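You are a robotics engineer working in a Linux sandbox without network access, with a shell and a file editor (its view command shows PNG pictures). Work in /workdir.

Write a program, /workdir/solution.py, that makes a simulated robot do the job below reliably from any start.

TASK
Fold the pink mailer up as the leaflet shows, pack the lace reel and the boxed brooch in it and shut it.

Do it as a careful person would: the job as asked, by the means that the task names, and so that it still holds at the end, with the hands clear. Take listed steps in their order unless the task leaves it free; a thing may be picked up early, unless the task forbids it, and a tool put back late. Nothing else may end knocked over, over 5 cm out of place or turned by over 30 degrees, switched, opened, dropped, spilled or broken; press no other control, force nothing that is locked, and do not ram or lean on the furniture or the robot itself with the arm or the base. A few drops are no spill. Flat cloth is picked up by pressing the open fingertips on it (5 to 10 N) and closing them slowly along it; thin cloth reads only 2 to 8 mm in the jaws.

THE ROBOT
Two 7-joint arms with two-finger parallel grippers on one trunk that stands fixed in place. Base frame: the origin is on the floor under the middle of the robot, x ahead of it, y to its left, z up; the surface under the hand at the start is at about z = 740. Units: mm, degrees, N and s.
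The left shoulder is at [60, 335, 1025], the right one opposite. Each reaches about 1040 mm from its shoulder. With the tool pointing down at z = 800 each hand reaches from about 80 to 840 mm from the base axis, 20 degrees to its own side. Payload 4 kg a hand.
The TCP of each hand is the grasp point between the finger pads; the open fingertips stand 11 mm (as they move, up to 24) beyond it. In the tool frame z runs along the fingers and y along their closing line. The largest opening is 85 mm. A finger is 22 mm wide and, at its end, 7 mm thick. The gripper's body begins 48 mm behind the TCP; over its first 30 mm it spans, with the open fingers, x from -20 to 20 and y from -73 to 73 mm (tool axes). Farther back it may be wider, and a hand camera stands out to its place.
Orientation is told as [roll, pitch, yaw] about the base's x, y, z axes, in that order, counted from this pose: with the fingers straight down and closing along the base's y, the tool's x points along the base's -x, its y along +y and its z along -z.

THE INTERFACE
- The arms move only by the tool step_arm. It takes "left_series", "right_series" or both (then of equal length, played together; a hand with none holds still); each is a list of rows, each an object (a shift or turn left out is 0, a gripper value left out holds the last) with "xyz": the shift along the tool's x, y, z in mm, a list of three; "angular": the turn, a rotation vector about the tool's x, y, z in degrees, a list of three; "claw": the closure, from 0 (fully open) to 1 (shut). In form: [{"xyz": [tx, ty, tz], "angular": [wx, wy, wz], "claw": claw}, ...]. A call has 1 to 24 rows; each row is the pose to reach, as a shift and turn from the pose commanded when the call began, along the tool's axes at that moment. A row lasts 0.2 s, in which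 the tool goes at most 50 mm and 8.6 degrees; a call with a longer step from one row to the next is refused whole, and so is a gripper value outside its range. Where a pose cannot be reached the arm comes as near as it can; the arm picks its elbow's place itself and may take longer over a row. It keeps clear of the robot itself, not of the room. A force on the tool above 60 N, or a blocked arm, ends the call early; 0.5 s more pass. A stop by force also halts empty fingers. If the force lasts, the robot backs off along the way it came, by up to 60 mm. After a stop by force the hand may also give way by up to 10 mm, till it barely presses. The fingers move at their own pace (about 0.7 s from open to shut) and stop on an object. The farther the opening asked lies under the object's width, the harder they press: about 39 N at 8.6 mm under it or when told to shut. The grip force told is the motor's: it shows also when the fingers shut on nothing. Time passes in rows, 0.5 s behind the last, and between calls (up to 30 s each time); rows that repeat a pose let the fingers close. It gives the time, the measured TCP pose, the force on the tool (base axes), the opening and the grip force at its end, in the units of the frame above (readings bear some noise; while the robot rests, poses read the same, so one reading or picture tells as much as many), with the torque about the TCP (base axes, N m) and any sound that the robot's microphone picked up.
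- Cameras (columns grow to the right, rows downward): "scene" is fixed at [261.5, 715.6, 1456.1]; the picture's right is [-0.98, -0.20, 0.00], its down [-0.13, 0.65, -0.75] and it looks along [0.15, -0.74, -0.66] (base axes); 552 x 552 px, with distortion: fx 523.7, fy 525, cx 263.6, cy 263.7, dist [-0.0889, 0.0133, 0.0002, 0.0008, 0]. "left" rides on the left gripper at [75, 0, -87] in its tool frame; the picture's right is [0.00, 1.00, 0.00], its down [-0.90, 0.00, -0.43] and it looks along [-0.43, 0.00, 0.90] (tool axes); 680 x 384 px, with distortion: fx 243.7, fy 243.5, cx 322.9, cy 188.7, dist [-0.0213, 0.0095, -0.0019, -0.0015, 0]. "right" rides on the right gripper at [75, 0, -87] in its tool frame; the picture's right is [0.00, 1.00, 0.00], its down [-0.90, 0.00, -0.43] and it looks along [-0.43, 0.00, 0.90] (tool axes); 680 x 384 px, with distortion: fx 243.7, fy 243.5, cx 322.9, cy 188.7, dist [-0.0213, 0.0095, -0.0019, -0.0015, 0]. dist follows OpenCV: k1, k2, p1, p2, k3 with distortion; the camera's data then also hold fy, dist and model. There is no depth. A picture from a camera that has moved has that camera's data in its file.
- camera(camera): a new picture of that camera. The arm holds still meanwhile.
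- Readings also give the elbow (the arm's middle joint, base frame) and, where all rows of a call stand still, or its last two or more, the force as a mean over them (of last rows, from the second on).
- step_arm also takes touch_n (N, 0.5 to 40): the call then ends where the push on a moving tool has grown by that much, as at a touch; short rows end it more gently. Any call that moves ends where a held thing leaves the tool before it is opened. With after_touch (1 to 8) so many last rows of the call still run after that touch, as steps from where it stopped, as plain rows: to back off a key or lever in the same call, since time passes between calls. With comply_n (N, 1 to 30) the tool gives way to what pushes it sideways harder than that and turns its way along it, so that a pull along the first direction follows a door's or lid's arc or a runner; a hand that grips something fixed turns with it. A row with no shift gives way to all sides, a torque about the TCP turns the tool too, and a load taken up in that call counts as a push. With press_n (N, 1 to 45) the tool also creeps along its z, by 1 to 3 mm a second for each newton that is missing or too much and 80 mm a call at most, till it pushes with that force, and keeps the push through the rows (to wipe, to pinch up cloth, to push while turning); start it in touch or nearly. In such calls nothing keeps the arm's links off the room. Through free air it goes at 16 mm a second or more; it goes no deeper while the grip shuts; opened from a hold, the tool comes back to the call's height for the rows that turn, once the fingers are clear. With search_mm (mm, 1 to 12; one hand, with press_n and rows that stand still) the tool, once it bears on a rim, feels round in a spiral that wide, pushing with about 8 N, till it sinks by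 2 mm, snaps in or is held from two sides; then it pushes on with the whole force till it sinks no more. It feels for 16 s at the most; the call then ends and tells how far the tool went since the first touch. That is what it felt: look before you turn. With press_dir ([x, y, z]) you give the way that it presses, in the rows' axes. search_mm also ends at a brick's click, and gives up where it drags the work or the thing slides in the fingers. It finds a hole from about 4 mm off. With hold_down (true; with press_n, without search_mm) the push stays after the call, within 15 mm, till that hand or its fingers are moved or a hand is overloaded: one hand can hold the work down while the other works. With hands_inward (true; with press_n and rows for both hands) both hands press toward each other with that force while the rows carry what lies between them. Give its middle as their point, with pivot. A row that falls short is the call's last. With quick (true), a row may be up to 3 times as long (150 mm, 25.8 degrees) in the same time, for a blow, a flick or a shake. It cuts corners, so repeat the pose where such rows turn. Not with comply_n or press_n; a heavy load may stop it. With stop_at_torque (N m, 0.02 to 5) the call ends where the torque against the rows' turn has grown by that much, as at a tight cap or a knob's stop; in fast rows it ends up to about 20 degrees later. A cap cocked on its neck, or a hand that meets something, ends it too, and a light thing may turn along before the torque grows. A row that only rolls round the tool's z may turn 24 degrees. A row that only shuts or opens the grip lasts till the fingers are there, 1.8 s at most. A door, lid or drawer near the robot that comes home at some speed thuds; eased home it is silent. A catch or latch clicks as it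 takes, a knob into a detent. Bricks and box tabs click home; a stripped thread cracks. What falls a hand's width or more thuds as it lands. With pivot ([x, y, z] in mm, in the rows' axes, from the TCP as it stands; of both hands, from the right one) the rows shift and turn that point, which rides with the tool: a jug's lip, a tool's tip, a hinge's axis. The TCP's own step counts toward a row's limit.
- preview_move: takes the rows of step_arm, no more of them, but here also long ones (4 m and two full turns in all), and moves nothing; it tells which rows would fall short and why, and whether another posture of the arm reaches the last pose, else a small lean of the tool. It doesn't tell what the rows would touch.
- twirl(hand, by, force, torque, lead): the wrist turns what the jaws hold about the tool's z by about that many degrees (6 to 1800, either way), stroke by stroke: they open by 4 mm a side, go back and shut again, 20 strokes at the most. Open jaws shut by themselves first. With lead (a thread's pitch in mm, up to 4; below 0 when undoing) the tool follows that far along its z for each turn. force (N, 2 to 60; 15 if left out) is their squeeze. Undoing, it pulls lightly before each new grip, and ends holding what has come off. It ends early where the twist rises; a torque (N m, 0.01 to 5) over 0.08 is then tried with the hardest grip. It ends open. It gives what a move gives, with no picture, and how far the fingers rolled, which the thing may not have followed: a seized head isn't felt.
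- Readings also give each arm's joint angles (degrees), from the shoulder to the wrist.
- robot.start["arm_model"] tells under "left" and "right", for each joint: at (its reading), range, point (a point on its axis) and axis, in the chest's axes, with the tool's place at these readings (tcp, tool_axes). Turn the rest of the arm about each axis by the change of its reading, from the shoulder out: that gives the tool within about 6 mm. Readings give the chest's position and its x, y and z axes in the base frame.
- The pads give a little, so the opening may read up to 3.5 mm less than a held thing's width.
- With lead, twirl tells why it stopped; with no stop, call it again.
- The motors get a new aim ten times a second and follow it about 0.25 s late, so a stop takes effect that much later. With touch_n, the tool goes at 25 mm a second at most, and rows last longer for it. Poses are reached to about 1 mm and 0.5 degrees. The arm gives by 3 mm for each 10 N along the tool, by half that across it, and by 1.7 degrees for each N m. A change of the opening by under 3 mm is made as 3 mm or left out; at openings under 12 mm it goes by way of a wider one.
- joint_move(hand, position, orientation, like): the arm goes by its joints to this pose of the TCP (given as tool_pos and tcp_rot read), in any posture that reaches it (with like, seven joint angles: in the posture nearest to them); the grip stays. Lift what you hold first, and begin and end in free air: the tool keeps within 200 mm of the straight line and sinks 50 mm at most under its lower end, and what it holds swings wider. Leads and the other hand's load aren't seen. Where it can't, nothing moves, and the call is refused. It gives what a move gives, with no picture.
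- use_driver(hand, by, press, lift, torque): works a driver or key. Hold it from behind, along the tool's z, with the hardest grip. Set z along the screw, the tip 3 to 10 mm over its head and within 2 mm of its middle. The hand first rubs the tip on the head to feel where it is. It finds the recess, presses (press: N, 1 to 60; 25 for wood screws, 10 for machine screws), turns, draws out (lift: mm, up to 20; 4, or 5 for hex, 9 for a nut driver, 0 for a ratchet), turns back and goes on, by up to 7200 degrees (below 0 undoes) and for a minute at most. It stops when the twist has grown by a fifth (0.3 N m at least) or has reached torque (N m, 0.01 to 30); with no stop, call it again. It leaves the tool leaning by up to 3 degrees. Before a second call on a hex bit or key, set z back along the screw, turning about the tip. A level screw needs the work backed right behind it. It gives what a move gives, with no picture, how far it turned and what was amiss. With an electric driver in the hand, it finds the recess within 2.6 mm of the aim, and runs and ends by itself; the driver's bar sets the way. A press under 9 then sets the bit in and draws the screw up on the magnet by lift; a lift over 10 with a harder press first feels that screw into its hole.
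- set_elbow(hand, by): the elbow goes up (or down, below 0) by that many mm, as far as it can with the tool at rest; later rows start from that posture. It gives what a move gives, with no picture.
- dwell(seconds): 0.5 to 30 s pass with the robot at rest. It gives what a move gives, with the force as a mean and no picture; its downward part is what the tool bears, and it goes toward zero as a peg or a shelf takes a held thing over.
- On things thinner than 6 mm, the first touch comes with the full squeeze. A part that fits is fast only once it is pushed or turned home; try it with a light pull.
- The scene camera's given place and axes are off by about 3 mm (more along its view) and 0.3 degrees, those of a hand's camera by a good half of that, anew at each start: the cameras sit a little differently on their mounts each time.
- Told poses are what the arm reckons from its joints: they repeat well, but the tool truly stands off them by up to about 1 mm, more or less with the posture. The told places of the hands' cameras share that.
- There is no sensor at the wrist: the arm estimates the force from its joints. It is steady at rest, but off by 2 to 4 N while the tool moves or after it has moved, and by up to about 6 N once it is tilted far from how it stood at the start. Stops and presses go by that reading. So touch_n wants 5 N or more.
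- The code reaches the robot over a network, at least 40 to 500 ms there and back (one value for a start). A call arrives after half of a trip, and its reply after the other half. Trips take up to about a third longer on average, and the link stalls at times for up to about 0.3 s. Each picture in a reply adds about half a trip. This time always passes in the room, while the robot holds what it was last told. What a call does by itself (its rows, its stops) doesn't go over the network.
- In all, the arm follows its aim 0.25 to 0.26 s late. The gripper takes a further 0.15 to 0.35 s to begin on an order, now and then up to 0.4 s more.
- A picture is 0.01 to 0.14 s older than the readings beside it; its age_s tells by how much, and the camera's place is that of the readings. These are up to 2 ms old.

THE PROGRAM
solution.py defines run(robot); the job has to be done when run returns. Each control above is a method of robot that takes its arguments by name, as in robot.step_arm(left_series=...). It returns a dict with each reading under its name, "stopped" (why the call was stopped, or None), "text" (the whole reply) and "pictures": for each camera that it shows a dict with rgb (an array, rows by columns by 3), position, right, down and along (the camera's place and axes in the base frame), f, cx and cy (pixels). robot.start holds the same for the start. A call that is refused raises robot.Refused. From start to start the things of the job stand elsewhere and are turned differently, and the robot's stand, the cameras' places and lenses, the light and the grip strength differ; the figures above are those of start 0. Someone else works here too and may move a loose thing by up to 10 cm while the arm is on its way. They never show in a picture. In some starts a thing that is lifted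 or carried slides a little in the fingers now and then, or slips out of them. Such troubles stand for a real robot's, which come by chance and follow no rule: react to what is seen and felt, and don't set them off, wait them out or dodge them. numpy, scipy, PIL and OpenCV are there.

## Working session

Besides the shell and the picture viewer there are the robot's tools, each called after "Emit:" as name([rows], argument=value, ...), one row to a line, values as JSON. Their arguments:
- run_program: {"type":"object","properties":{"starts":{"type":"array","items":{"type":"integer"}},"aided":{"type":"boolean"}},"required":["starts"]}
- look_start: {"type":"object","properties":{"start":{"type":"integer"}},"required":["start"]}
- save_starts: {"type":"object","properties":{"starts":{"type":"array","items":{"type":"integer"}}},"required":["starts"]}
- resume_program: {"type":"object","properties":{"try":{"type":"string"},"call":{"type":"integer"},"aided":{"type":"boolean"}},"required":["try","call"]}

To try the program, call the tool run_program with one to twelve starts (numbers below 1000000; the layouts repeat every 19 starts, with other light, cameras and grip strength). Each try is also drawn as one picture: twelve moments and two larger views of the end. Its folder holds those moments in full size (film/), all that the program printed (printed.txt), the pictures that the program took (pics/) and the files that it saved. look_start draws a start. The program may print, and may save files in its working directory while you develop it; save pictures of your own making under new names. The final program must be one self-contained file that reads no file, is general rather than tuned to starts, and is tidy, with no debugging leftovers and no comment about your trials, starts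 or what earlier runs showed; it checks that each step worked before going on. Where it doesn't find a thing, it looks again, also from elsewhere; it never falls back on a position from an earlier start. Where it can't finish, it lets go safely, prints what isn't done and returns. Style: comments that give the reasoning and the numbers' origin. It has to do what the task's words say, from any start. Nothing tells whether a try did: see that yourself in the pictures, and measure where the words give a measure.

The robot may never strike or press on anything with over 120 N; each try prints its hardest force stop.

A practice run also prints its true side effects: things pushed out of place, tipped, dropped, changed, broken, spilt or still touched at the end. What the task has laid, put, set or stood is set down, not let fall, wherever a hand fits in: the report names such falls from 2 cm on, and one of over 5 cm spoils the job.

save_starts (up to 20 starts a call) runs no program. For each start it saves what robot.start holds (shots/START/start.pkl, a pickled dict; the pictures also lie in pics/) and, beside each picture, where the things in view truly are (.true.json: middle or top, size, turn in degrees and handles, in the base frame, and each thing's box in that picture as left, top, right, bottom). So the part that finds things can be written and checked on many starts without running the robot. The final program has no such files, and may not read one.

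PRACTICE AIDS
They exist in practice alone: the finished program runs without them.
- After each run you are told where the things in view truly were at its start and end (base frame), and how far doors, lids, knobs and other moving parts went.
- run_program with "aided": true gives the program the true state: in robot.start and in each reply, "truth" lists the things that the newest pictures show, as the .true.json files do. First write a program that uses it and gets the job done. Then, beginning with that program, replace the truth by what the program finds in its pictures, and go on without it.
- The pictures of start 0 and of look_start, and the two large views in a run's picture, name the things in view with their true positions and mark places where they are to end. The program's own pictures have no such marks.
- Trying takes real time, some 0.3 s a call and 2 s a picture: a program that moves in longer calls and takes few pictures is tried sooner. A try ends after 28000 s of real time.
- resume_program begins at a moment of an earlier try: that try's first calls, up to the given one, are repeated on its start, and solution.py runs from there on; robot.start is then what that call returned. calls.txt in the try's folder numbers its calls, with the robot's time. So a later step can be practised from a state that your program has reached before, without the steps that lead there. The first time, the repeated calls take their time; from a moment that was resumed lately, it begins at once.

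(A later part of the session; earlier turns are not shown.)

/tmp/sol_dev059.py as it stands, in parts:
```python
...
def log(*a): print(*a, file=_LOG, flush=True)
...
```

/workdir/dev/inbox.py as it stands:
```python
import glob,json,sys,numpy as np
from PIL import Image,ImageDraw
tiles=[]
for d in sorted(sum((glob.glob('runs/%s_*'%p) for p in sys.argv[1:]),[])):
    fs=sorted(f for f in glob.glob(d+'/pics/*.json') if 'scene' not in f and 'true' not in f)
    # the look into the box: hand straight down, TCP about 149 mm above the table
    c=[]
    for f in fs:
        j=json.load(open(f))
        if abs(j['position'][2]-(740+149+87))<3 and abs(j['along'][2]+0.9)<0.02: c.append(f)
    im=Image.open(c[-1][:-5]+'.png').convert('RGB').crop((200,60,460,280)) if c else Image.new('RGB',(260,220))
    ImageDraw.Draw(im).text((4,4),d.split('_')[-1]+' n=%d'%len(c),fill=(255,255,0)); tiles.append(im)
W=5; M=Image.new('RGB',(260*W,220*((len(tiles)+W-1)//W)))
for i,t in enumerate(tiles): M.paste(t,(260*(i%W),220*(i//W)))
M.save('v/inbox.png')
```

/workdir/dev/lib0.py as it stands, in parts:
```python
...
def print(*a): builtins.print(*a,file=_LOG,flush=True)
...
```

View /workdir/runs/097_start500009/film.png

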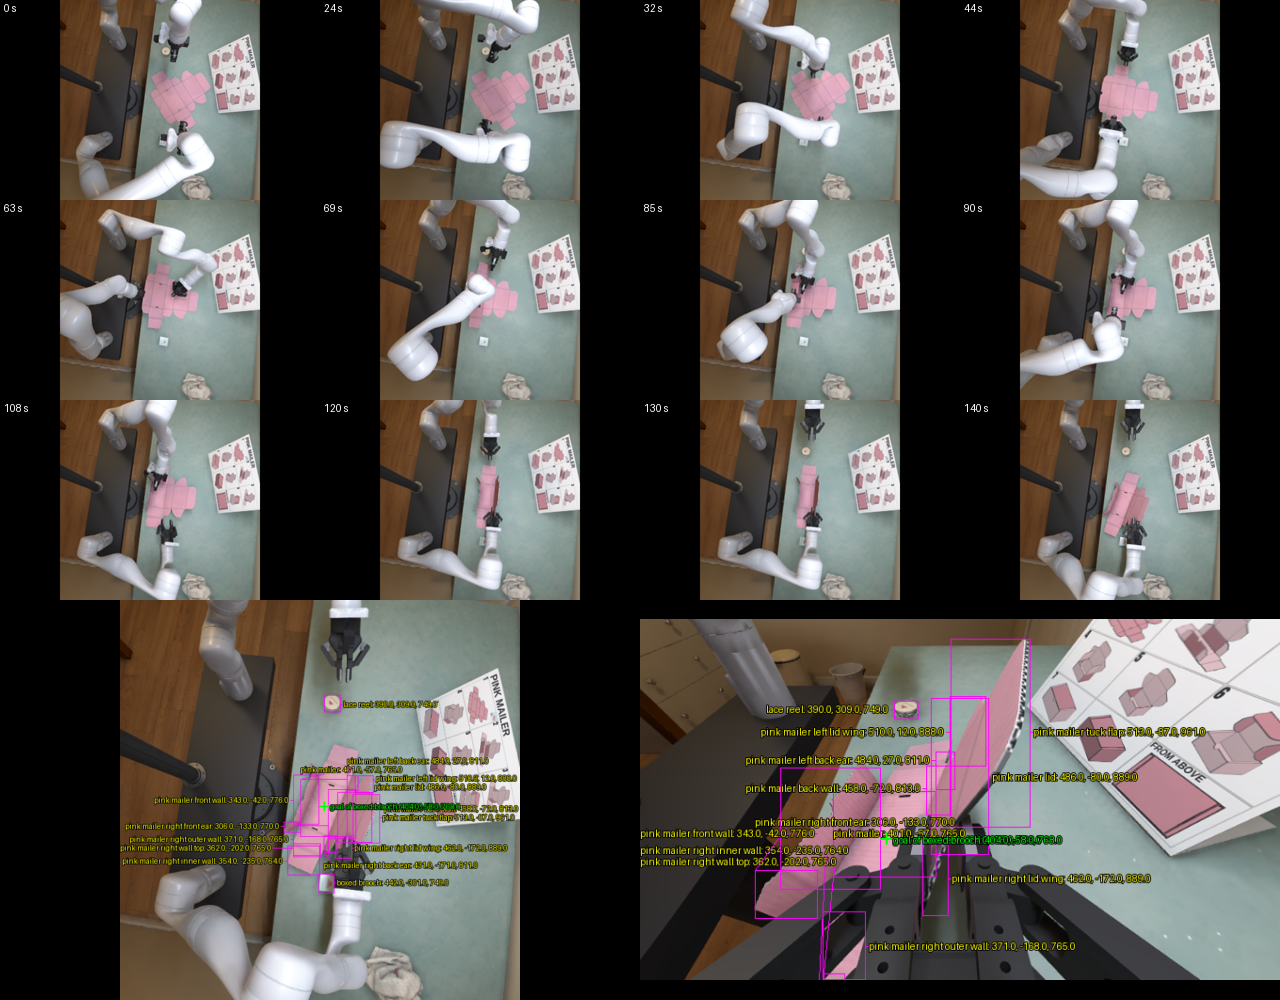

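```bash
cd /workdir && python -c "
from PIL import Image
fs=['019_left','033_left','062_left','064_left','066_left','049_right']
ims=[Image.open(f'runs/097_start500009/pics/{f}.png') for f in fs]
W,H=ims[0].size
o=Image.new('RGB',(2*W,3*H))
for k,i in enumerate(ims): o.paste(i,((k%2)*W,(k//2)*H))
o.save('v/f97.png')
"; tail -25 runs/097_start500009/calls.txt | cut -c1-250; cat dev/tv5.py; cat runs/097_start500009/pics/062_left.json
```

```text
31 84.6 s step_arm
32 86.3 s step_arm
33 88.1 s step_arm
34 90.0 s step_arm
35 101.1 s joint_move
36 103.3 s step_arm
37 103.3 s camera
38 106.4 s step_arm
39 107.5 s step_arm
40 109.3 s step_arm
41 111.1 s step_arm
42 112.3 s step_arm
43 113.8 s step_arm
44 116.0 s step_arm
45 119.2 s step_arm
46 120.4 s step_arm
47 120.5 s camera
48 121.8 s step_arm
49 121.9 s camera
50 123.4 s step_arm
51 123.5 s camera
52 125.5 s step_arm
53 129.5 s step_arm
54 130.9 s step_arm
55 140.4 s step_arm
import glob,json,pickle,time,sys
from PIL import Image
exec(''.join(open(f).read() for f in sorted(glob.glob('/workdir/src/p*.py'))))
np.set_printoptions(suppress=True,precision=1,linewidth=220)
def load(d):
    R=pickle.load(open(d+'/record.pkl','rb')); files=sorted(f for f in glob.glob(d+'/pics/*.png') if not f.split('/')[-1].startswith('000'))
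    out=[];k=0;cur=None
    for r in R:
        if r[0]=='sight': cur=dict(frame=Frame(*r[1]),angles=r[2],sides=list(r[3][0]),free=r[3][1] if len(r[3])>1 else None,mounts=r[5],views=[]); out.append(cur); continue
        f=files[k]; k+=1; assert r[1] in f
        if cur and len(cur['views'])<len(cur['sides']):
            pic=json.load(open(f[:-4]+'.json')); pic['rgb']=np.array(Image.open(f).convert('RGB'))
            cur['views'].append(View(pic,cur['mounts'][LEFT if r[1]=='left' else RIGHT]))
    return out
if __name__=='__main__':
  rng=np.random.default_rng(0)
  for d in sorted(glob.glob('/workdir/runs/070_*')):
    S=load(d)
    for i,one in ((0,False),(6,False),(7,False),(7,True)):
        c=S[i]; V=c['views'][:1] if one else c['views']; ref=Sighting(V,c['frame'],c['angles'],c['free']); txt=''
        for r,a in ((40,0),(70,0),(100,0),(100,15)):
            t=rng.uniform(0,360); g=c['frame'].shifted(r*cos(t),r*sin(t),a)
            s1=Sighting(V,g,c['angles'],c['free'])
            s2=Sighting(V,Sighting(V,g,c['angles'],sway=24).frame,c['angles'],c['free'])
            txt+='  %d: %.0f/%d %.0f/%d'%(r,s1.frame.offset(ref.frame)[0],s1.support,s2.frame.offset(ref.frame)[0],s2.support)
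        print(d[-7:],i,one,ref.support,txt,flush=True)
{"position": [415.7, 247.7, 966.9], "right": [-0.9902, -0.1394, -0.0047], "down": [-0.1249, 0.901, -0.4155], "along": [0.0622, -0.4108, -0.9096], "f": 243.7, "cx": 322.9, "cy": 188.7, "fy": 243.5, "dist": [-0.0213, 0.0095, -0.0019, -0.0015, 0], "model": "radial", "age_s": 0.041}
```

View /workdir/v/f97.png

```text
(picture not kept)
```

```bash
cd /workdir && cat solution.py | sed -n 1060,1573p | head -300
```

```text
        def behind(angle):
            radius = longer + np.interp(angle, (10, 85, 110, 165), (35, 30, 39, 39))
            place = (end * (END_X + 1 - radius * sin(angle)), s * (crease_y + radius * cos(angle)), z)
            return self.frame.touch(place, (end * cos(angle), s * sin(angle), 0), axes, CARD / 2)

        angles = [angle for angle in (10, 35, 60, 85, 110, 130, 150) if angle < peak] + [peak]
        arms.move({s: [at(start_x, 150, 11), at(start_x - 2, 112), *map(behind, angles)]}, mm=30)
        free = arms.load(s) < 14
        if hold:
            arms.wait(hold)
        arms.move({s: [*map(behind, angles[:3:-1] + [100]), at(21, crease_y + 26), at(21, 145, 8)]}, mm=30)
        return free

    def poking(self, s, x):
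        """Waypoints that push the ear at x in to 100 degrees. It then rests at the top of its
        friction's range; under 75 degrees its foot would stand on the side wall and lock it."""
        return [self.frame.tip((x, s * y, z), from_side(s, 28)) for y, z in ((135, 22), (100, 17), (81, 17), (135, 22))]

    def fold_ears(self, s):
        """The ears are pushed at their feet: higher up, the push would tip their wall."""
        arms = self.arms
        self.mind_elbow(s)
        for name, end, swing, start_x in (('back ear', 1, -16, 84), ('front ear', -1, 10, 112)):
            if self.angles.get((name, s), 0) < 60:
                free = self.swing_flap(s, end, EAR_Y, 16.5, from_side(s, 28, 0, swing), 165, start_x, hold=0.5)
                self.angles[name, s] = 84 if free else 45
                if not free:
                    break
        arms.move({s: [self.side_post(s)]})
        # An ear stands out of the outline only up to about 35 degrees, so the fit starts there.
        swung = [(name, s) for name in ('back ear', 'front ear') if self.angles[name, s] > 60]
        self.angles.update(dict.fromkeys(swung, 40))
        seen = self.sight([s], {'front': 3, **dict.fromkeys(swung, 15)})
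        folded = [ear for ear in swung if seen.angles[ear] > 25]
        self.angles.update(dict.fromkeys(folded, 84))
        if len(folded) < 2:
            return False
        # The hand brushes the back ear while it is at the front one, so that is pushed in again. And
        # until the first side wall is up nothing holds the front wall, so that is nudged upright.
        path = [self.frame.tip((20, s * 150, 40), from_side(s, 28)), *self.poking(s, 20)]
        if s != self.lifter:
            nudge = (-84, 130), (-84, 66), (-66, 66), (-60, 66), (-60, 66), (-74, 66), (-74, 150)
            path += [self.frame.tip((x, s * y, 42), from_side(s, 28)) for x, y in nudge]
        arms.move({s: path})
        self.angles['front'] = 90
        return True

    def raise_side(self, s):
        """The holder tips the mailer so that a finger gets under the side flap. The finger raises
        it till the outer wall lies on the ears, and goes on to break the crease at the wall's top."""
        arms, holder = self.arms, -s
        arms.clicks = 0  # the next one is this side's tab

        def at(y, z, rise):
            return self.frame.tip((-22, s * y, z), from_side(s, rise))

        def behind(angle, radius, rise, slope):
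            """At this angle and radius about the foot crease, against card of this slope."""
            place = (-22, s * (SIDE_Y + radius * cos(angle)), CARD / 2 + radius * sin(angle))
            return self.frame.touch(place, (0, s * sin(slope), -cos(slope)), from_side(s, rise), CARD / 2)

        # It tips about its far edge, the other side's wall or flat flap, and so by 50 mm at the near one.
        far, tilt = (SIDE_Y, 10) if self.angles.get(('outer', holder), 0) else (214, 6.7)
        position, axes = arms.pose(holder)
        pivot, turn = self.frame.point((0, holder * far, 0)), self.frame.axes @ rx(s * tilt) @ self.frame.axes.T
        tipped = pivot + turn @ (position + vec(0, 0, 1) - pivot), turn @ axes, 0
        arms.move({s: [at(236, 70, 36), at(228, 26, 33)], holder: [tipped]}, deg=3)
        arms.move({s: [at(194, 12, 33)]})
        arms.move({holder: [(position - vec(0, 0, 1), axes, 0)]}, deg=3)
        self.bear_down(holder)
        arms.move({s: [behind(*stop) for stop in ((25, 101, 30, 40), (40, 99, 28, 60), (55, 97, 30, 80),
                                                  (70, 95, 35, 95), (85, 93, 40, 110), (100, 91, 45, 130),
                                                  (112, 88, 50, 150), (120, 80, 60, 170), (125, 70, 65, 190))]}, mm=20)
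        arms.move({s: [at(55, 85, 60), at(90, 95, 50), at(140, 90, 42), self.side_post(s)]})
        self.angles.update({('outer', s): 47, ('top', s): 45})
        seen = self.sight_creases(s, {('outer', s): 10, ('top', s): 10, ('inner', s): 5})
        if seen['outer', s] < 15:  # an ear that has sprung back locks it
            before_ears = self.frame.tip((0, s * 140, 60), from_side(s, 28))
            arms.move({s: [before_ears, *self.poking(s, 20), *self.poking(s, -20), before_ears, self.side_post(s)]})
        return seen['outer', s] > 25 and seen['top', s] > 20

    def roll_side(self, s):
        """One open finger raises the outer wall again, the other rolls the inner wall over the
        ears; then the jaws shut on the double wall, and a push on its top sends the tab home."""
        arms, upright = self.arms, ry(-15) @ DOWN  # the lean keeps the hand off the lid

        def outer_finger(y, z, rise, gap):
            axes = ry(-15) @ from_side(s, rise, 90)
            return self.frame.tip((-5, s * y, z), axes, gap, at=(0, s * gap / 2, tip_reach(gap)))

        def above(x, y, z, gap=0):
            return self.frame.tip((x, s * y, z), upright, gap)

        arms.move({s: [self.side_post(s)]})
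        self.mind_elbow(s)
        arms.move({s: [outer_finger(205, 50, 38, 50)]})
        raising = (195, 38), (165, 42), (135, 46), (110, 47), (86, 46)
        arms.move({s: [outer_finger(y, z, 38, 50) for y, z in raising]}, mm=30)
        rolling = (44, 60, 50), (38, 75, 45), (32, 90, 40), (27, 90, 34)
        arms.move({s: [outer_finger(85.5, *stop) for stop in rolling]}, mm=20)
        arms.move({s: [outer_finger(85, 25, 90, 22)] * 2 + [above(-5, 80, 23)] * 5}, mm=20)
        rolled = 6 < arms.gap(s) < 13  # outer wall, ear and inner wall
        arms.move({s: [above(-5, 78, 23, 30)] * 3 + [above(-25, 78, 90, 30)]})
        if rolled:
            arms.move({s: [above(-10, 78, 95)] * 2 + [above(0, 78, 72)]})
            arms.press(s, 14, rows=8, hold=False)
            if not arms.clicks:
                arms.press(s, 24, rows=6, hold=False)
            arms.move({s: [above(-10, 76, 100)]})
        self.mind_wrist(s)
        self.angles.update({('outer', s): 90, ('top', s): 90, ('inner', s): 90})
        return rolled and arms.clicks > 0

    def change_hands(self):
        """The free hand pinches the front wall, and the other lets go of the back wall."""
        arms, s = self.arms, -self.lifter

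        def astride(y, z):
            return self.frame.tip((-END_X - 1, s * y, z), from_side(s, 60), 35)

        arms.move({s: [self.frame.tip((-30, s * 75, 125), from_side(s, 70, 45), 35), astride(44, 80), astride(20, 36)]})
        if not self.pinched(s):
            arms.grip(s, 35)
            arms.move({s: [astride(50, 90), self.side_post(s)]})
            self.sight([s], {'front': 10})
            return False
        self.bear_down(s)
        arms.release(-s, 30)
        arms.move({-s: [self.frame.tip((54, -s * 150, 38), from_side(-s, 23), 30), self.side_post(-s)]})
        self.sight([-s], {('front ear', -s): 10})
        return True

    def let_go_of_box(self):
        """With both hands off, see whether the side walls stay up. The fit starts from walls that
        have sprung halfway out, since upright ones fit inside any outline."""
        arms, s = self.arms, -self.lifter
        arms.release(s, 35)
        arms.move({s: [self.frame.tip((-52, s * 50, 90), from_side(s, 60), 35), self.side_post(s)],
                   -s: [(None, None, None), self.side_post(-s)]})
        self.angles.update({('outer', s): 65 for s in HAND})
        seen = self.sight(HAND, {'lid': 5, **{('outer', s): 10 for s in HAND}})
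        self.closer = self.hand_for(self.items['round'])
        return all(abs(seen.angles['outer', s] - 90) < 12 for s in HAND)

    # -- Packing ----------------------------------------------------------------------------------

    def hand_for(self, item):
        return LEFT if self.frame.local(item.origin)[1] > 0 else RIGHT

    def plan_grasp(self, shape):
        """(hand, Frame of the thing turned to the jaws, lean) with room for the wrist and the hand.

        The jaws close across the box. The reel goes to the back of it, so that hand leans away
        from the lid. The last joint's range lets a hand turn inward only."""
        item = self.items[shape]
        s, mailer = self.hand_for(item), rim_points(self.frame, self.angles)
        if shape == 'round':
            choices = [(s * yaw, 17) for yaw in range(0, 181, 15)]
        else:
            choices = [(s * ((s * item.yaw + 20) % 90 - 20 + more), lean) for lean in (0, 10) for more in (0, 90)]

        def want(choice):
            position, axes, _ = waypoint = self.gripping(Frame(item.x, item.y, choice[0]), shape, choice[1], 0, 0)
            hand = position + HAND_CORNERS @ axes.T
            clearance = np.linalg.norm(hand[:, None] - mailer, axis=2).min()
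            return max(ROOM[0] + 10 - wrist_room(s, waypoint), 0) + 2 * max(25 - clearance, 0)

        yaw, lean = min(choices, key=want)
        return s, Frame(item.x, item.y, yaw), lean

    @staticmethod
    def gripping(place, shape, lean, z, gap, tilt=0):
        """Waypoint of the jaws round a thing that is z above this place. The tilt is about its lower
        edge on the side that the hand then leans to."""
        tips = vec(GRIP_X[shape], 0, 5 + 11 * sin(lean))  # their lowest corner 5 mm up the thing
        edge = vec(0, -np.sign(tilt) * ITEM_WIDTH / 2, 0)
        return place.tip(edge + rx(tilt) @ (tips - edge) + vec(0, 0, z), rx(tilt) @ ry(-lean) @ DOWN, gap,
                         at=(0, 0, tip_reach(ITEM_WIDTH)))

    def spot_item(self, s, shape):
        """Note where this hand's camera shows the thing. Returns the view, or None if it isn't there."""
        view, item = self.arms.view(s), self.items[shape]
        score, place = fit_item(view, item.x, item.y, TABLE_Z + ITEM_HEIGHT, shape, reach=50)
        place = place if score > ITEM_SCORE else find_items([view]).get(shape)
        self.items[shape] = place or self.search_item(shape)
        return view if place else None

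    def search_item(self, shape):
        """Look over the table from above, from several places. Then both hands go back round the
        upright lid to their posts: over the box, one would be in the other's way."""
        for x, y in SURVEY:
            place = find_items(self.look_down(x, y, self.frame.y / 2)).get(shape)
            if place:
                self.arms.move({s: [self.frame.tip((-10, s * 215, 260), from_side(s, 70, 45)), self.side_post(s)]
                                for s in HAND})
                for s in HAND:
                    self.mind_elbow(s)
                return place
        raise Failed('the %s is not to be seen' % ITEM_NAME[shape])

    def pick_up(self, shape):
        """Returns the hand that holds the thing, its place and the hand's lean; None if it failed."""
        arms = self.arms
        s, planned, lean = self.plan_grasp(shape)
        arms.move({s: [self.gripping(planned, shape, lean, 110, 85)]})
        view, item = self.spot_item(s, shape), self.items[shape]
        if not view or item.offset(planned)[0] > 12:
            return None
        place = Frame(item.x, item.y, planned.yaw + (wrap(item.yaw - planned.yaw, 90) if shape == 'square' else 0))
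        # It may be moved at any time, and jaws that shut beside its middle would tip it over.
        rose = find_rose(view, item)
        if all(arms.move({s: [self.gripping(place, shape, lean, z, 85)]}, **options)
               and np.linalg.norm(find_rose(arms.view(s), item) - rose) < 4
               for z, options in ((28, {}), (0, {'touch_n': 10}))):
            arms.move({s: [(None, None, 44)] * 5})
            if abs(arms.gap(s) - 53) < 4:
                return s, place, lean
            arms.grip(s, 85)
        arms.move({s: [self.gripping(place, shape, lean, 110, 85)]})
        self.spot_item(s, shape)
        return None

    def pack(self, shape):
        """The hand's links are wider than the box leaves room for beside a wall, so the thing is
        tilted, set down on its inner edge and let go. It is carried low for as long as it can be."""
        arms = self.arms
        held = self.pick_up(shape)
        if not held:
            return False
        s, place, lean = held
        # Nothing holds the box, so it may have been moved. If not, two cameras have placed it better.
        known = self.frame
        if self.sight([-s]).frame.offset(known)[0] < 8:
            self.frame = known
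        side = self.closer if shape == 'round' else -self.closer
        x, y = SLOT[shape]

        def over_slot(z, gap, back=0, inward=0):
            slot = self.frame.shifted(x - back, side * (y - inward))
            return self.gripping(slot, shape, lean, CARD + 0.5 + z, gap, side * 17)

        beside = self.frame.shifted(-20, s * 215)
        try:
            arms.move({s: [self.gripping(place, shape, lean, 15, 44), self.gripping(beside, shape, lean, 18, 44),
                           self.gripping(self.frame.shifted(-20, s * 135), shape, lean, 78, 44),
                           over_slot(75, 44, 12, 15), over_slot(40, 44, 4, 8), over_slot(14, 44)]}, carrying=True)
            arms.move({s: [over_slot(0, 44)]}, carrying=True, touch_n=8)
        except Slipped:
            self.items[shape] = Frame(*arms.pose(s)[0][:2], 0)
            if abs(self.frame.local(arms.pose(s)[0])[1]) > SIDE_Y:
                arms.move({s: [(arms.pose(s)[0] + vec(0, 0, 80), None, 85)]})
                return False
        arms.release(s, 62)
        arms.move({s: [(arms.aim[s][0] + vec(0, 0, 20), None, 62), over_slot(55, 62, 0, 8), over_slot(110, 62, 20, 8)]})
        found = self.find_in_box(s, shape)
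        self.mind_wrist(s)
        arms.move({s: [self.frame.tip((-20, s * 140, 140), from_side(s, 70, 45), 85), self.side_post(s)]})
        return found

    def find_in_box(self, s, shape):
        """Whether the thing lies in the box, seen from up to three places. Its outline scores 0.78 or
        more there, and the corners of the bare floor up to 0.66."""
        z = TABLE_Z + CARD + ITEM_HEIGHT
        for y in (0, s * 30, -s * 30):
            self.arms.move({s: [self.frame.tip((0, y, 125), DOWN, 85)]})
            score, place = fit_item(self.arms.view(s), self.frame.x, self.frame.y, z, shape, reach=50)
            if score > 0.7:
                self.items[shape] = place
                return True
        return False

    # -- The lid ----------------------------------------------------------------------------------
    #
    # It has no catch: only the tuck flap's spring against the front wall keeps it shut. So that
    # flap is bent no farther than it takes to enter, and a finger has to lead it in.

    def astride_wing(self, s, angle, radius, gap):
        """Waypoint of the jaws round a wing of the upright lid, with the tips at this radius."""
        place = (END_X + 0.8 - radius * sin(angle), s * (WING_Y + radius * cos(angle)), 115)
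        return self.frame.tip(place, from_side(s, 10, 0, -angle), gap)

    def hold_lid(self):
        """Slide the open jaws over a flat wing, as far as the palm allows, and pinch the upright lid."""
        arms, s = self.arms, -self.closer
        arms.move({side: [self.side_post(side)] for side in HAND})
        for side in HAND:
            self.mind_elbow(side)
        self.sight(HAND, {'lid': 5})
        arms.move({s: [self.astride_wing(s, 0, radius, 36) for radius in (88, -13)]})
        if not self.pinched(s):
            arms.grip(s, 36)
            arms.move({s: [self.astride_wing(s, 0, 88, 36)]})
            return False
        self.bear_down(s, 15)
        return True

    def break_crease(self, s):
        """A new crease is half as stiff again for its first 11 degrees. A push that overcomes that
        can twist the box in the other hand, so the wing is first pinched and turned."""
        arms = self.arms
```

```bash
cd /workdir && cat solution.py | sed -n 1360,1573p; sed -n 793,820p solution.py
```

```text
        if arms.gap(s) > 1:  # this hand has held the lid
            arms.release(s, 30)
        else:
            arms.move({s: [self.astride_wing(s, 0, 88, 30)]})
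        arms.move({s: [self.astride_wing(s, 0, 10, 30)]})
        arms.move({s: [self.astride_wing(s, angle, 10, 0) for angle in (0, 0, 0, 0, 0, 8, 16, 24, 28, 28)]})
        arms.move({s: [self.astride_wing(s, 18, radius, 24) for radius in (10, 10, 10, 10, 85)]})

    def fold_wing(self, s):
        """Swing the wing round like an ear, so that it rests a little past square. It is checked
        from low down: from higher up it would have the box behind it, pink on pink."""
        arms, wing, axes = self.arms, ('wing', s), from_side(s, 10, 0, -16)
        if wing not in self.angles:
            self.break_crease(s)
        free = self.swing_flap(s, 1, WING_Y, 118, axes, 172, longer=2, hold=1.5)
        arms.move({s: [self.frame.tip((21, s * 190, 80), axes)]})
        view = arms.view(s)
        spots = self.frame.point([(x, s * WING_Y, z) for x in (15, 20, 25) for z in (118, 124, 130)])
        if free and view.sample(view.pink, view.project(spots)[None]).mean() > 0.5:
            self.angles[wing] = 94
            return True
        self.angles[wing] = 15
        arms.move({s: [self.side_post(s)]})
        self.sight([s], {wing: 15})
        return False

    def astride_tuck(self, tuck, y, gap):
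        """Waypoint of the closer's jaws round the tuck flap of the upright lid, from the side. This
        far from the crease, the inner finger clears the folded wing up to 90 degrees."""
        place = HINGE + LID * leaning(0) + 33 * leaning(tuck) + vec(0, self.closer * y, 0)
        return self.frame.tip(place, ry(-tuck) @ from_side(self.closer, 10), gap)

    def hold_tuck(self):
        """Take the lid over by its tuck flap, so that the other hand is free for its wing."""
        arms, s = self.arms, self.closer
        arms.move({s: [self.astride_tuck(0, y, 36) for y in (150, 110, 38)]})
        if not self.pinched(s):
            arms.grip(s, 36)
            arms.move({s: [self.astride_tuck(0, 150, 36)]})
            return False
        self.bear_down(s, 15)
        return True

    def on_side_wall(self, y, z):
        """Waypoint of the other hand's shut, nearly level fingers, z above the table."""
        s = -self.closer
        return self.frame.touch((15, s * y, z), UP, from_side(s, 4))

    def hold_side_wall(self):
        """Press on the outer half of the wall's top (66 mm high), clear of the wing's way."""
        self.arms.move({-self.closer: [self.on_side_wall(*stop) for stop in ((130, 76), (79, 74), (79, 68))]})
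        self.arms.press(-self.closer, 20)

    def bend_tuck(self):
        """Turn the pinched flap square, and let go where it rests. While it is unbent, a push on it
        would swing the lid instead."""
        arms, s = self.arms, self.closer
        self.hold_side_wall()
        arms.release(s, 0)  # ends the push, but keeps the pinch
        arms.move({s: [self.astride_tuck(tuck, 38, 0) for tuck in range(0, 89, 8)]})
        turned = self.pinched(s) and arms.force(-s)[2] > 8
        arms.move({s: [self.astride_tuck(tuck, 38, 0) for tuck in range(88, 40, -8)]})
        arms.grip(s, 30)
        arms.move({s: [self.astride_tuck(48, 120, 30)]})
        self.angles['lid'] = 0
        return turned

    def across_lid(self, near, pitch):
        """Waypoint of the closer's open jaws, from above, with the near fingertip's lowest corner at
        this place and the far one higher by this pitch."""
        s = self.closer
        place = near + STRADDLE / 2 * leaning(pitch - 90) - vec(0, s * 10, 0)
        return self.frame.tip(place, ry(-pitch) @ from_side(s, 60), STRADDLE, at=(-11, 0, tip_reach(STRADDLE)))

    def on_tuck(self, lid, tuck, radius=46):
        """The near finger on the tuck flap, and the far one on the lid once that leans enough."""
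        near = HINGE + LID * leaning(lid) + radius * leaning(lid + tuck) + CARD / 2 * leaning(lid + tuck - 90)
        below_lid = (HINGE - near) @ leaning(lid - 90) + CARD / 2
        return self.across_lid(near, max(lid - np.degrees(np.arccos(below_lid / STRADDLE)), -12))

    def on_lid(self, lid, off=CARD / 2):
        """The far finger alone on the lid; the near one is then in front of the box."""
        return self.across_lid(HINGE + 76 * leaning(lid) + off * leaning(lid - 90) - vec(STRADDLE, 0, 0), 0)

    def tuck_in(self):
        """The open jaws straddle the crease between lid and tuck flap: one finger swings the lid,
        and the other keeps the flap bent till its tip is behind the front wall. Returns False if
        the tip lands on that wall."""
        arms, s, lid, bend = self.arms, self.closer, self.angles['lid'], self.tuck_bend
        self.tuck_bend += 4  # for another try
        position, axes, gap = self.on_tuck(lid, 30)
        z = TABLE_Z + 250
        arms.move({s: [(vec(*arms.aim[s][0][:2], z), None, gap), (vec(*position[:2], z), axes, gap),
                       (position, axes, gap)]})
        # The near finger only slides toward the crease, so its friction keeps the lid from running ahead.
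        stops = (lid, 46), (lid, 60), (np.clip(lid, 8, 40), 92), (np.clip(lid, 22, 40), 106), (40, bend), (48, bend)
        arms.move({s: [self.on_tuck(*stop) for stop in stops]}, mm=12, deg=5)
        stops = (57, bend, 44), (62, bend - 2, 38), (65, bend - 5, 33)
        return arms.move({s: [self.on_tuck(*stop) for stop in stops]}, touch_n=10)

    def shut_lid(self):
        """Lead the tuck flap in, press the lid home, and wait while its crease takes the set."""
        arms, s = self.arms, self.closer
        if arms.force(-s)[2] < 8:
            self.hold_side_wall()
        tucked = self.angles['lid'] > 60  # with the flap outside, the lid springs back to 55 or less
        if tucked:
            arms.move({s: [self.frame.tip((-40, s * 140, 200), from_side(s, 60), STRADDLE), self.on_lid(50, 40)]})
        if tucked or self.tuck_in():
            arms.move({s: [self.on_lid(lid) for lid in (67, 78, 88)]}, touch_n=12)
            arms.press(s, 10, rows=6, hold=False)
            arms.wait(3)
        position = arms.pose(s)[0]
        arms.move({s: [(position + vec(0, 0, 15), None, None)]}, mm=4)
        # Seen from low down, a lid ajar shows against the table. The fit starts from one, since from
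        # about 85 degrees on the lid lies inside the box's outline.
        low = {side: self.frame.tip((-10, side * 215, 90), from_side(side, 22, 0, -8)) for side in HAND}
        arms.move({s: [(position + vec(0, y, 110), None, None) for y in (0, s * 160)] + [low[s]],
                   -s: [self.on_side_wall(79, 76), self.on_side_wall(140, 80), low[-s]]})
        arms.wait(3)
        self.angles.update({'lid': 70, 'tuck': 108})
        return self.sight(HAND, {'lid': 8, 'tuck': 8}).angles['lid'] > 78

    # -- Ending -----------------------------------------------------------------------------------

    def clear_hands(self):
        self.arms.move({s: [self.frame.tip((-30, s * 230, 230), from_side(s, 65), 85)] for s in HAND})
        return True

    def give_up(self):
        """Set down what is carried, open the jaws, and draw the hands back along their fingers."""
        arms = self.arms
        for s in HAND:
            arms.settle(s)
            if abs(arms.gap(s) - 53) < 4 and arms.squeeze(s) > 10:
                arms.move({s: [(arms.aim[s][0] - vec(0, 0, 110), None, None)]}, touch_n=8)
            arms.release(s, min(arms.gap(s) + 12, 85))
            back = arms.aim[s][0] - 80 * arms.aim[s][1][:, 2]
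            arms.move({s: [(back, None, None), (vec(*back[:2], max(back[2], TABLE_Z + 200)), None, None)]}, touch_n=20)

    # -- Steps that come in pairs -------------------------------------------------------------------

    def pack_reel(self):
        return self.pack('round')

    def pack_brooch(self):
        return self.pack('square')

    def first_ears(self):
        return self.fold_ears(-self.lifter)

    def first_raise(self):
        return self.raise_side(-self.lifter)

    def first_roll(self):
        return self.roll_side(-self.lifter)

    def second_ears(self):
        return self.fold_ears(self.lifter)

    def second_raise(self):
        return self.raise_side(self.lifter)

    def second_roll(self):
        return self.roll_side(self.lifter)

    def first_wing(self):
        return self.fold_wing(self.closer)

    def second_wing(self):
        return self.fold_wing(-self.closer)


# (step, tries, what it does). A step tells whether it worked and can be begun again if it didn't.
STEPS = (
    (Job.survey, 1, 'find the blank and the two things'),
    (Job.place_blank, 2, 'bring the blank to the edge of the table'),
    (Job.crease_back, 3, 'crease the back wall'),
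    (Job.fold_front, 3, 'fold the front wall up'),
    (Job.hold_back_wall, 3, 'fold the back wall up'),
    (Job.move_in, 1, 'move the mailer from the edge'),
    (Job.first_ears, 3, 'fold the first ears in'),
    (Job.first_raise, 3, 'raise the first side wall'),
    (Job.first_roll, 4, 'roll the first side wall over'),
    (Job.change_hands, 3, 'change hands'),
    (Job.second_ears, 3, 'fold the other ears in'),
    (Job.second_raise, 3, 'raise the other side wall'),
    (Job.second_roll, 4, 'roll the other side wall over'),
    (Job.let_go_of_box, 1, 'check the box'),
    (Job.pack_reel, 10, 'pack the lace reel'),
    (Job.pack_brooch, 10, 'pack the boxed brooch'),
    (Job.hold_lid, 3, 'take the lid'),
    (Job.first_wing, 3, 'fold the first wing'),
    (Job.hold_tuck, 3, 'take the lid by its tuck flap'),
    (Job.second_wing, 3, 'fold the other wing'),
    (Job.bend_tuck, 1, 'bend the tuck flap'),
    (Job.shut_lid, 3, 'shut the lid'),
    (Job.clear_hands, 1, 'clear the hands'),
)


def run(robot):
    job = Job(robot)
    for number, (step, tries, _) in enumerate(STEPS):
        try:
            if not any(step(job) for _ in range(tries)):
                raise Failed('its check failed')
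        except (Failed, robot.Refused) as trouble:
            print('Could not %s: %s.' % (STEPS[number][2], trouble))
            print('Not done: %s.' % '; '.join(what for _, _, what in STEPS[number:]))
            with contextlib.suppress(Failed, robot.Refused):
                job.give_up()
            return
    print('The mailer is folded, packed and shut.')
                    return False
            return True

        start = self.frame.shifted(PIVOT, 0)
        for left in np.linspace(0, yaw, int(abs(yaw) / 3) + 2)[:-1]:
            for place in places:
                via = place.shifted(0, 0, yaw) if abs(yaw) > 12 else start
                end = place.shifted(0, 0, left) if left else goal.shifted(PIVOT, 0)
                frames = between(start, via) + between(via, end)
                for sx, sy in ((-self.lifter, 1), (self.lifter, 1), (1, -1), (-1, -1)):
                    corners = {LEFT: (sx, sy), RIGHT: (-sx, -sy)}
                    if possible(corners, [self.frame] + frames):
                        return corners, frames
        raise Failed('the hands cannot reach round the blank')

    def sight_blank(self):
        """Look at the flat blank with both cameras. Returns the views; None if it had to be searched
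        for. They show over 110 points of its outline even before the cameras are calibrated."""
        views = {s: self.arms.view(s) for s in HAND}
        both = list(views.values())
        guesses = [self.frame] + [frame for frame in [find_blank(both)] if frame]
        seen = max((Sighting(both, frame, {}) for frame in guesses), key=lambda seen: seen.support)
        if seen.support < 70:
            self.survey()
            return None
        self.frame = seen.frame
        return views
```

```bash
cd /workdir && python - <<'E'
import glob,numpy as np
from PIL import Image
def lin(a): return (a/255.)**2.2
for f in sorted(glob.glob('runs/097_start500009/pics/*.png')):
    a=np.array(Image.open(f).convert('RGB')).astype(float)
    H,W,_=a.shape
    g=a.mean(2)
    print(f[-14:], 'mean %.0f'%g.mean(),'lin %.3f'%lin(g).mean(),'logmean %.0f'%np.exp(np.log(g+1).mean()),'median %.0f'%np.median(g),'centre %.0f'%g[H//4:3*H//4,W//4:3*W//4].mean(),'sat %.2f'%(a[...,1]>248).mean())
print()
rows=[]
for d in sorted(glob.glob('runs/0[7-9]*')):
    for cam in ('left','right'):
        fs=sorted(glob.glob(d+f'/pics/*_{cam}.png'))
        if len(fs)<5: continue
        s=[];m=[];md=[]
        for f in fs:
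            a=np.array(Image.open(f).convert('RGB'))[::3,::3].astype(float); s.append((a[...,1]>248).mean()); m.append(a.mean()); md.append(np.median(a.mean(2)))
        rows.append((max(s),np.median(s),np.mean(m),np.std(m),np.mean(md),np.std(md),d,cam))
rows.sort(reverse=True)
for r in rows[:25]: print('%.2f %.2f mean %.0f+-%.0f med %.0f+-%.0f %s %s'%r)
print(len(rows))
rows.sort(key=lambda r:r[2])
for r in rows[:8]: print('%.2f %.2f mean %.0f+-%.0f med %.0f+-%.0f %s %s'%r)
E
```

```text
s/000_left.png mean 198 lin 0.677 logmean 169 median 231 centre 233 sat 0.45
/000_right.png mean 136 lin 0.310 logmean 111 median 146 centre 157 sat 0.00
/000_scene.png mean 116 lin 0.233 logmean 102 median 115 centre 119 sat 0.01
s/008_left.png mean 172 lin 0.531 logmean 147 median 208 centre 219 sat 0.27
/009_right.png mean 106 lin 0.198 logmean 86 median 117 centre 139 sat 0.00
s/012_left.png mean 215 lin 0.785 logmean 188 median 247 centre 226 sat 0.58
/013_right.png mean 144 lin 0.350 logmean 119 median 157 centre 154 sat 0.00
s/016_left.png mean 210 lin 0.750 logmean 183 median 239 centre 221 sat 0.43
/017_right.png mean 102 lin 0.200 logmean 75 median 93 centre 134 sat 0.00
s/019_left.png mean 165 lin 0.540 logmean 134 median 234 centre 200 sat 0.49
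/020_right.png mean 118 lin 0.272 logmean 91 median 161 centre 152 sat 0.00
s/033_left.png mean 188 lin 0.617 logmean 159 median 213 centre 220 sat 0.33
/034_right.png mean 101 lin 0.197 logmean 75 median 92 centre 145 sat 0.00
/049_right.png mean 110 lin 0.253 logmean 84 median 82 centre 136 sat 0.02
s/062_left.png mean 167 lin 0.536 logmean 138 median 199 centre 214 sat 0.44
s/064_left.png mean 167 lin 0.530 logmean 141 median 169 centre 204 sat 0.42
s/066_left.png mean 164 lin 0.514 logmean 139 median 158 centre 194 sat 0.40

0.59 0.44 mean 183+-19 med 212+-29 runs/097_start500009 left
0.53 0.30 mean 166+-16 med 178+-32 runs/092_start88 left
0.46 0.35 mean 173+-17 med 190+-33 runs/095_start88 left
0.45 0.27 mean 167+-17 med 176+-32 runs/091_start88 left
0.15 0.04 mean 141+-12 med 160+-33 runs/079_start54 right
0.11 0.03 mean 136+-13 med 153+-32 runs/084_start73 right
0.11 0.02 mean 149+-10 med 173+-14 runs/090_start97 right
0.10 0.01 mean 127+-10 med 148+-18 runs/090_start74 right
0.09 0.00 mean 129+-9 med 150+-12 runs/084_start65 right
0.09 0.01 mean 118+-12 med 116+-24 runs/096_start94 left
0.09 0.00 mean 121+-15 med 139+-21 runs/089_start16 left
0.09 0.00 mean 124+-15 med 144+-19 runs/096_start111 left
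0.08 0.00 mean 121+-16 med 140+-18 runs/090_start77 right
0.08 0.01 mean 129+-12 med 130+-24 runs/097_start500011 right
0.08 0.01 mean 142+-10 med 166+-15 runs/079_start46 right
0.07 0.01 mean 143+-12 med 162+-27 runs/081_start62 right
0.07 0.01 mean 125+-10 med 124+-25 runs/096_start109 right
0.06 0.00 mean 119+-10 med 132+-26 runs/090_start85 left
0.06 0.00 mean 123+-10 med 142+-16 runs/089_start9 right
0.06 0.00 mean 124+-13 med 144+-14 runs/090_start97 left
0.06 0.00 mean 116+-10 med 117+-21 runs/096_start107 left
0.06 0.00 mean 115+-14 med 128+-32 runs/089_start16 right
0.05 0.00 mean 124+-12 med 131+-21 runs/089_start4 right
0.05 0.00 mean 114+-13 med 117+-23 runs/097_start500012 left
0.05 0.00 mean 106+-11 med 110+-23 runs/079_start61 right
185
0.00 0.00 mean 78+-8 med 84+-16 runs/091_start81 right
0.00 0.00 mean 80+-11 med 77+-22 runs/090_start99 left
0.00 0.00 mean 81+-4 med 77+-4 runs/077_start42 left
0.00 0.00 mean 85+-9 med 80+-19 runs/084_start70 left
0.00 0.00 mean 85+-7 med 84+-17 runs/090_start79 right
0.00 0.00 mean 87+-11 med 93+-21 runs/097_start500013 left
0.00 0.00 mean 88+-9 med 92+-18 runs/091_start91 right
0.00 0.00 mean 88+-6 med 85+-16 runs/091_start91 left
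```

```bash
cd /workdir && python dev/inbox.py 097; cat dev/build.py; ls dev; cat dev/harness.py 2>/dev/null | head -120
```

```text
"""build.py steps(comma list | a..b) [run_dir state_name] [+extra.py]   or   build.py final"""
import sys,glob,pickle,base64,re
args=[a for a in sys.argv[1:] if not a.startswith('+')]; extra=''.join(open(a[1:]).read() for a in sys.argv[1:] if a.startswith('+'))
src=''.join(open(f).read() for f in sorted(glob.glob('/workdir/src/p*.py')))
if args[0]=='final':
    open('/workdir/solution.py','w').write(src.rstrip()+'\n'); sys.exit()
steps=args[0].split(',')
if '..' in args[0]:
    order=re.findall(r'\(Job\.(\w+),',src); a,b=args[0].split('..'); steps=order[order.index(a) if a else 0:order.index(b)+1 if b else None]
n,st=0,None
if len(args)>1:
    d=glob.glob('/workdir/runs/%s*'%args[1])[0]; S=pickle.load(open(d+'/states.pkl','rb')); n,st=S[args[2] if len(args)>2 else steps[0] if steps[0] in S else 'end']
    st=base64.b64encode(st).decode(); print('resume',d.split('/')[-1],'call',n)
open('/workdir/solution.py','w').write(src+open('/workdir/dev/harness.py').read()+extra+'\nRUN_STEPS=%r\nFIRST_CALL=%d\nSTATE=%r\n'%(steps,n,st))
print(steps)
F
L
LL
M
S
build.py
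e1.py
e10.py
e11.py
e12.py
e13.py
e14.py
e15.py
e16.py
e17.py
e18.py
e19.py
e2.py
e20.py
e21.py
e22.py
e23.py
e24.py
e25.py
e26.py
e27.py
e28.py
e3.py
e4.py
e5.py
e6.py
e7.py
e8.py
e9.py
fake.py
g1.py
geo.py
harness.py
inbox.py
jh.py
kin.py
lib0.py
mk.sh
mont.py
near.py
psi.py
q.py
s2.py
s3.py
s4.py
sub.py
t1.py
tp.py
trace.py
tv1.py
tv10.py
tv11.py
tv12.py
tv13.py
tv14.py
tv15.py
tv2.py
tv3.py
tv4.py
tv5.py
tv6.py
tv7.py
tv8.py
tv9.py
tv_lg.py
vis.py
x1.py
x2.py
x3.py
x4.py
x_bend.py
x_search.py

# ======================= development harness (not part of the final program) =======================
import pickle, sys, traceback, time as _time, base64
np.set_printoptions(suppress=True, precision=1, linewidth=250)
_LOG = open('log.txt', 'w')
def log(*a): print(*a, file=_LOG, flush=True)
TRUTH, RECORD, JOINTS = {}, [], []
SHORT = {'front':'fw','back':'bw','lid':'l','tuck':'tf','back ear':'be','front ear':'fe','wing':'lw','outer':'ow','top':'wt','inner':'iw'}
def short(n): return SHORT[n] if isinstance(n,str) else ('l' if n[1]>0 else 'r')+SHORT[n[0]]
def true_angles(): return {''.join(w[0] for w in n.split()[2:]): t['now'] for n, t in TRUTH.items() if 'now' in t}
def true_pose():
    m = TRUTH.get('pink mailer')
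    return None if not m else vec(m['centre'][0], m['centre'][1], wrap(m['yaw'] + 90))
class Spy:
    def __init__(s, robot, n0): s.r, s.start, s.Refused, s.n, s.arms, s.prev, s.where = robot, robot.start, robot.Refused, n0, None, {}, ''; s.see(robot.start)
    def see(s, o):
        for t in o.get('truth') or []: TRUTH[t['name']] = t
    def __getattr__(s, name):
        def call(**kw):
            try: o = getattr(s.r, name)(**kw)
            except s.Refused as e: log('!! REFUSED', name, str(e)[:80], kw.get('hand'), np.round(kw.get('position', 0))); raise
            s.n += 1; s.see(o)
            fr = [f for f in traceback.extract_stack()[:-1] if f.name not in ('move','play','view','<listcomp>','<dictcomp>','sight','wait','grip','press','call','release','pinched','bear_down','sight_creases','tuck_shows','card_shows')][-1]
            if name == 'camera':
                RECORD.append((s.n, kw['camera'], {k: dict(v) for k, v in TRUTH.items()})); return o
            JOINTS.append((s.n, name, kw, {k: v for k, v in o.items() if k not in ('pictures', 'truth')}))
            A = true_angles(); ch = ' '.join('%s=%.0f' % (k, v) for k, v in sorted(A.items()) if abs(v - s.prev.get(k, 0)) >= 1.5)
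            s.prev.update({k: v for k, v in A.items() if abs(v - s.prev.get(k, 0)) >= 1.5})
            txt = ''
            for h in HAND:
                if HAND[h] + '_series' in kw or name != 'step_arm':
                    e = np.linalg.norm(vec(*o[HAND[h] + '_tool_pos']) - s.arms.aim[h][0])
                    txt += ' %s F%d,%d,%d e%.0f g%.0f' % (HAND[h][0], *np.round(o[HAND[h] + '_force']), e, o[HAND[h] + '_finger_gap'])
                    if 'press_n' in kw: txt += ' z%.1f G%d' % (o[HAND[h] + '_tool_pos'][2] - 740, o[HAND[h] + '_finger_force'])
                    if wrist_room(h, s.arms.aim[h]) < 256: txt += ' NEAR'
                    J, E = np.round(o[HAND[h] + '_joint angles']).astype(int), o[HAND[h] + '_elbow']
                    if abs(E[1]) > 600 or E[2] < 900: txt += ' ELBOW%d,%d' % (E[1], E[2])
                    if (J[5] > 0 and fr.name not in ('crease_back','fold_front','crease_on_table')) or J[5] < -114 or max(abs(J[4]), abs(J[6])) > 172 or name == 'joint_move' and kw['hand'] == HAND[h]: txt += ' J%s' % J
            txt += ''.join(' TEXT ' + l[:170] for l in o['text'].splitlines() if ':' not in l[:20] and 'joints allow' not in l and 'still pressing' not in l and not o.get('stopped'))
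            m = TRUTH.get('pink mailer'); tp = true_pose()
            where = '' if tp is None else '[%d %d %d t%d]' % (*tp, m.get('tilt', 0))
            where, s.where = ('' if where == getattr(s, 'where', '') else where), where
            log('%d t%.0f %s:%d%s' % (s.n, o['time'], fr.name[:12], fr.lineno, txt), where, ch,
                ('HEARD %s' % o['heard']) if o.get('heard') else '', ('STOP %s' % o['stopped'][:80]) if o.get('stopped') else '')
            return o
        return call
def describe(job, seen):
    tp, A = true_pose(), true_angles(); f = seen.frame
    e = vec(f.x, f.y, f.yaw) - (0 if tp is None else tp); e[2] = wrap(e[2])
    log('   sight', e, '+-', vec(*[seen.spread[k] for k in ('x','y','yaw')]), 'n%d' % seen.support,
        ' '.join('%s %.0f(%.0f)' % (short(k), seen.angles[k], A.get(short(k), np.nan)) for k in seen.spread if k not in ('x','y','yaw')))
_sight = Job.sight
def sight(self, *a, **k):
    RECORD.append(('sight', (self.frame.x, self.frame.y, self.frame.yaw), dict(self.angles), a, k, dict(self.arms.mounts)))
    seen = _sight(self, *a, **k); describe(self, seen); return seen
Job.sight = sight
_sc = Job.sight_creases
def sight_creases(self, s, free):
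    r = _sc(self, s, free); A = true_angles()
    log('   creases', ' '.join('%s %.0f(%.0f)' % (short(k), r[k], A.get(short(k), np.nan)) for k in free)); return r
Job.sight_creases = sight_creases
_sb = Job.sight_blank
def sight_blank(self):
    r = _sb(self); f = self.frame; tp = true_pose()
    log('   blank x-e %.1f yaw %.1f' % (f.x - np.polyval(self.edge, f.y), f.yaw), '' if tp is None else vec(f.x, f.y, f.yaw) - tp, '' if r else 'LOST'); return r
Job.sight_blank = sight_blank
_fit = fit_item
def fit_item(view, x, y, z, shape, reach=14):
    r = _fit(view, x, y, z, shape, reach)
    if reach > 14: log('   fit', shape, '%.2f' % r[0], vec(r[1].x, r[1].y, r[1].yaw), TRUTH.get(ITEM_NAME[shape], {}).get('centre'))
    return r
def state(job):
    F = lambda f: f and (f.x, f.y, f.yaw)
    d = {k: v for k, v in job.__dict__.items() if k not in ('arms', 'start_views', 'frame', 'items')}
    return dict(d, frame=F(job.frame), items={k: F(v) for k, v in job.items.items()}, aim=dict(job.arms.aim), strained=set(job.arms.strained), mounts=job.arms.mounts, clicks=job.arms.clicks)
def restore(job, d):
    d = dict(d); job.arms.strained = d.pop('strained', set(HAND)); job.arms.aim, job.arms.mounts, job.arms.clicks = d.pop('aim'), d.pop('mounts'), d.pop('clicks')
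    job.frame = Frame(*d.pop('frame')); job.items = {k: Frame(*v) for k, v in d.pop('items').items()}; job.__dict__.update(d)
def run(robot):
    spy = Spy(robot, FIRST_CALL); job = Job(spy); spy.arms = job.arms; STATES = {}
    if STATE: restore(job, pickle.loads(base64.b64decode(STATE)))
    try:
        for name in RUN_STEPS:
            STATES[name] = (spy.n, pickle.dumps(state(job), 2)); pickle.dump(STATES, open('states.pkl', 'wb'))
            for attempt in range(max([n for f, n, _ in STEPS if f.__name__ == name] + [1])):
                if getattr(job, name)(): break
                log('!! %s did not work' % name)
            else: raise Failed(name)
            tp = true_pose(); f = job.frame
            log('== %s done; call %d; frame %s err %s' % (name, spy.n, vec(f.x, f.y, f.yaw), None if tp is None else vec(f.x, f.y, f.yaw) - tp))
            if name.startswith('pack') or name == 'shut_lid':
                for k, n in ITEM_NAME.items():
                    if n in TRUTH and tp is not None: log('   ', n, 'true', Frame(*tp).local(TRUTH[n]['centre']), TRUTH[n].get('yaw'), TRUTH[n].get('tilt'), 'seen', job.frame.local(job.items[k].origin), job.items[k].yaw)
            if name == 'survey': log('   edge', job.edge * (57, 1), {k: vec(v.x, v.y, v.yaw) for k, v in job.items.items()})
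            if name == 'place_blank': log('   mounts', job.arms.mounts, 'lifter', job.lifter)
        STATES['end'] = (spy.n, pickle.dumps(state(job), 2)); pickle.dump(STATES, open('states.pkl', 'wb'))
        log('ALL DONE', ' '.join('%s=%.0f' % kv for kv in sorted(true_angles().items())))
    except Exception:
        log(traceback.format_exc()[-700:]); print('FAILED', sys.exc_info()[1])
    pickle.dump(RECORD, open('record.pkl', 'wb')); pickle.dump(JOINTS, open('joints.pkl', 'wb'))
```

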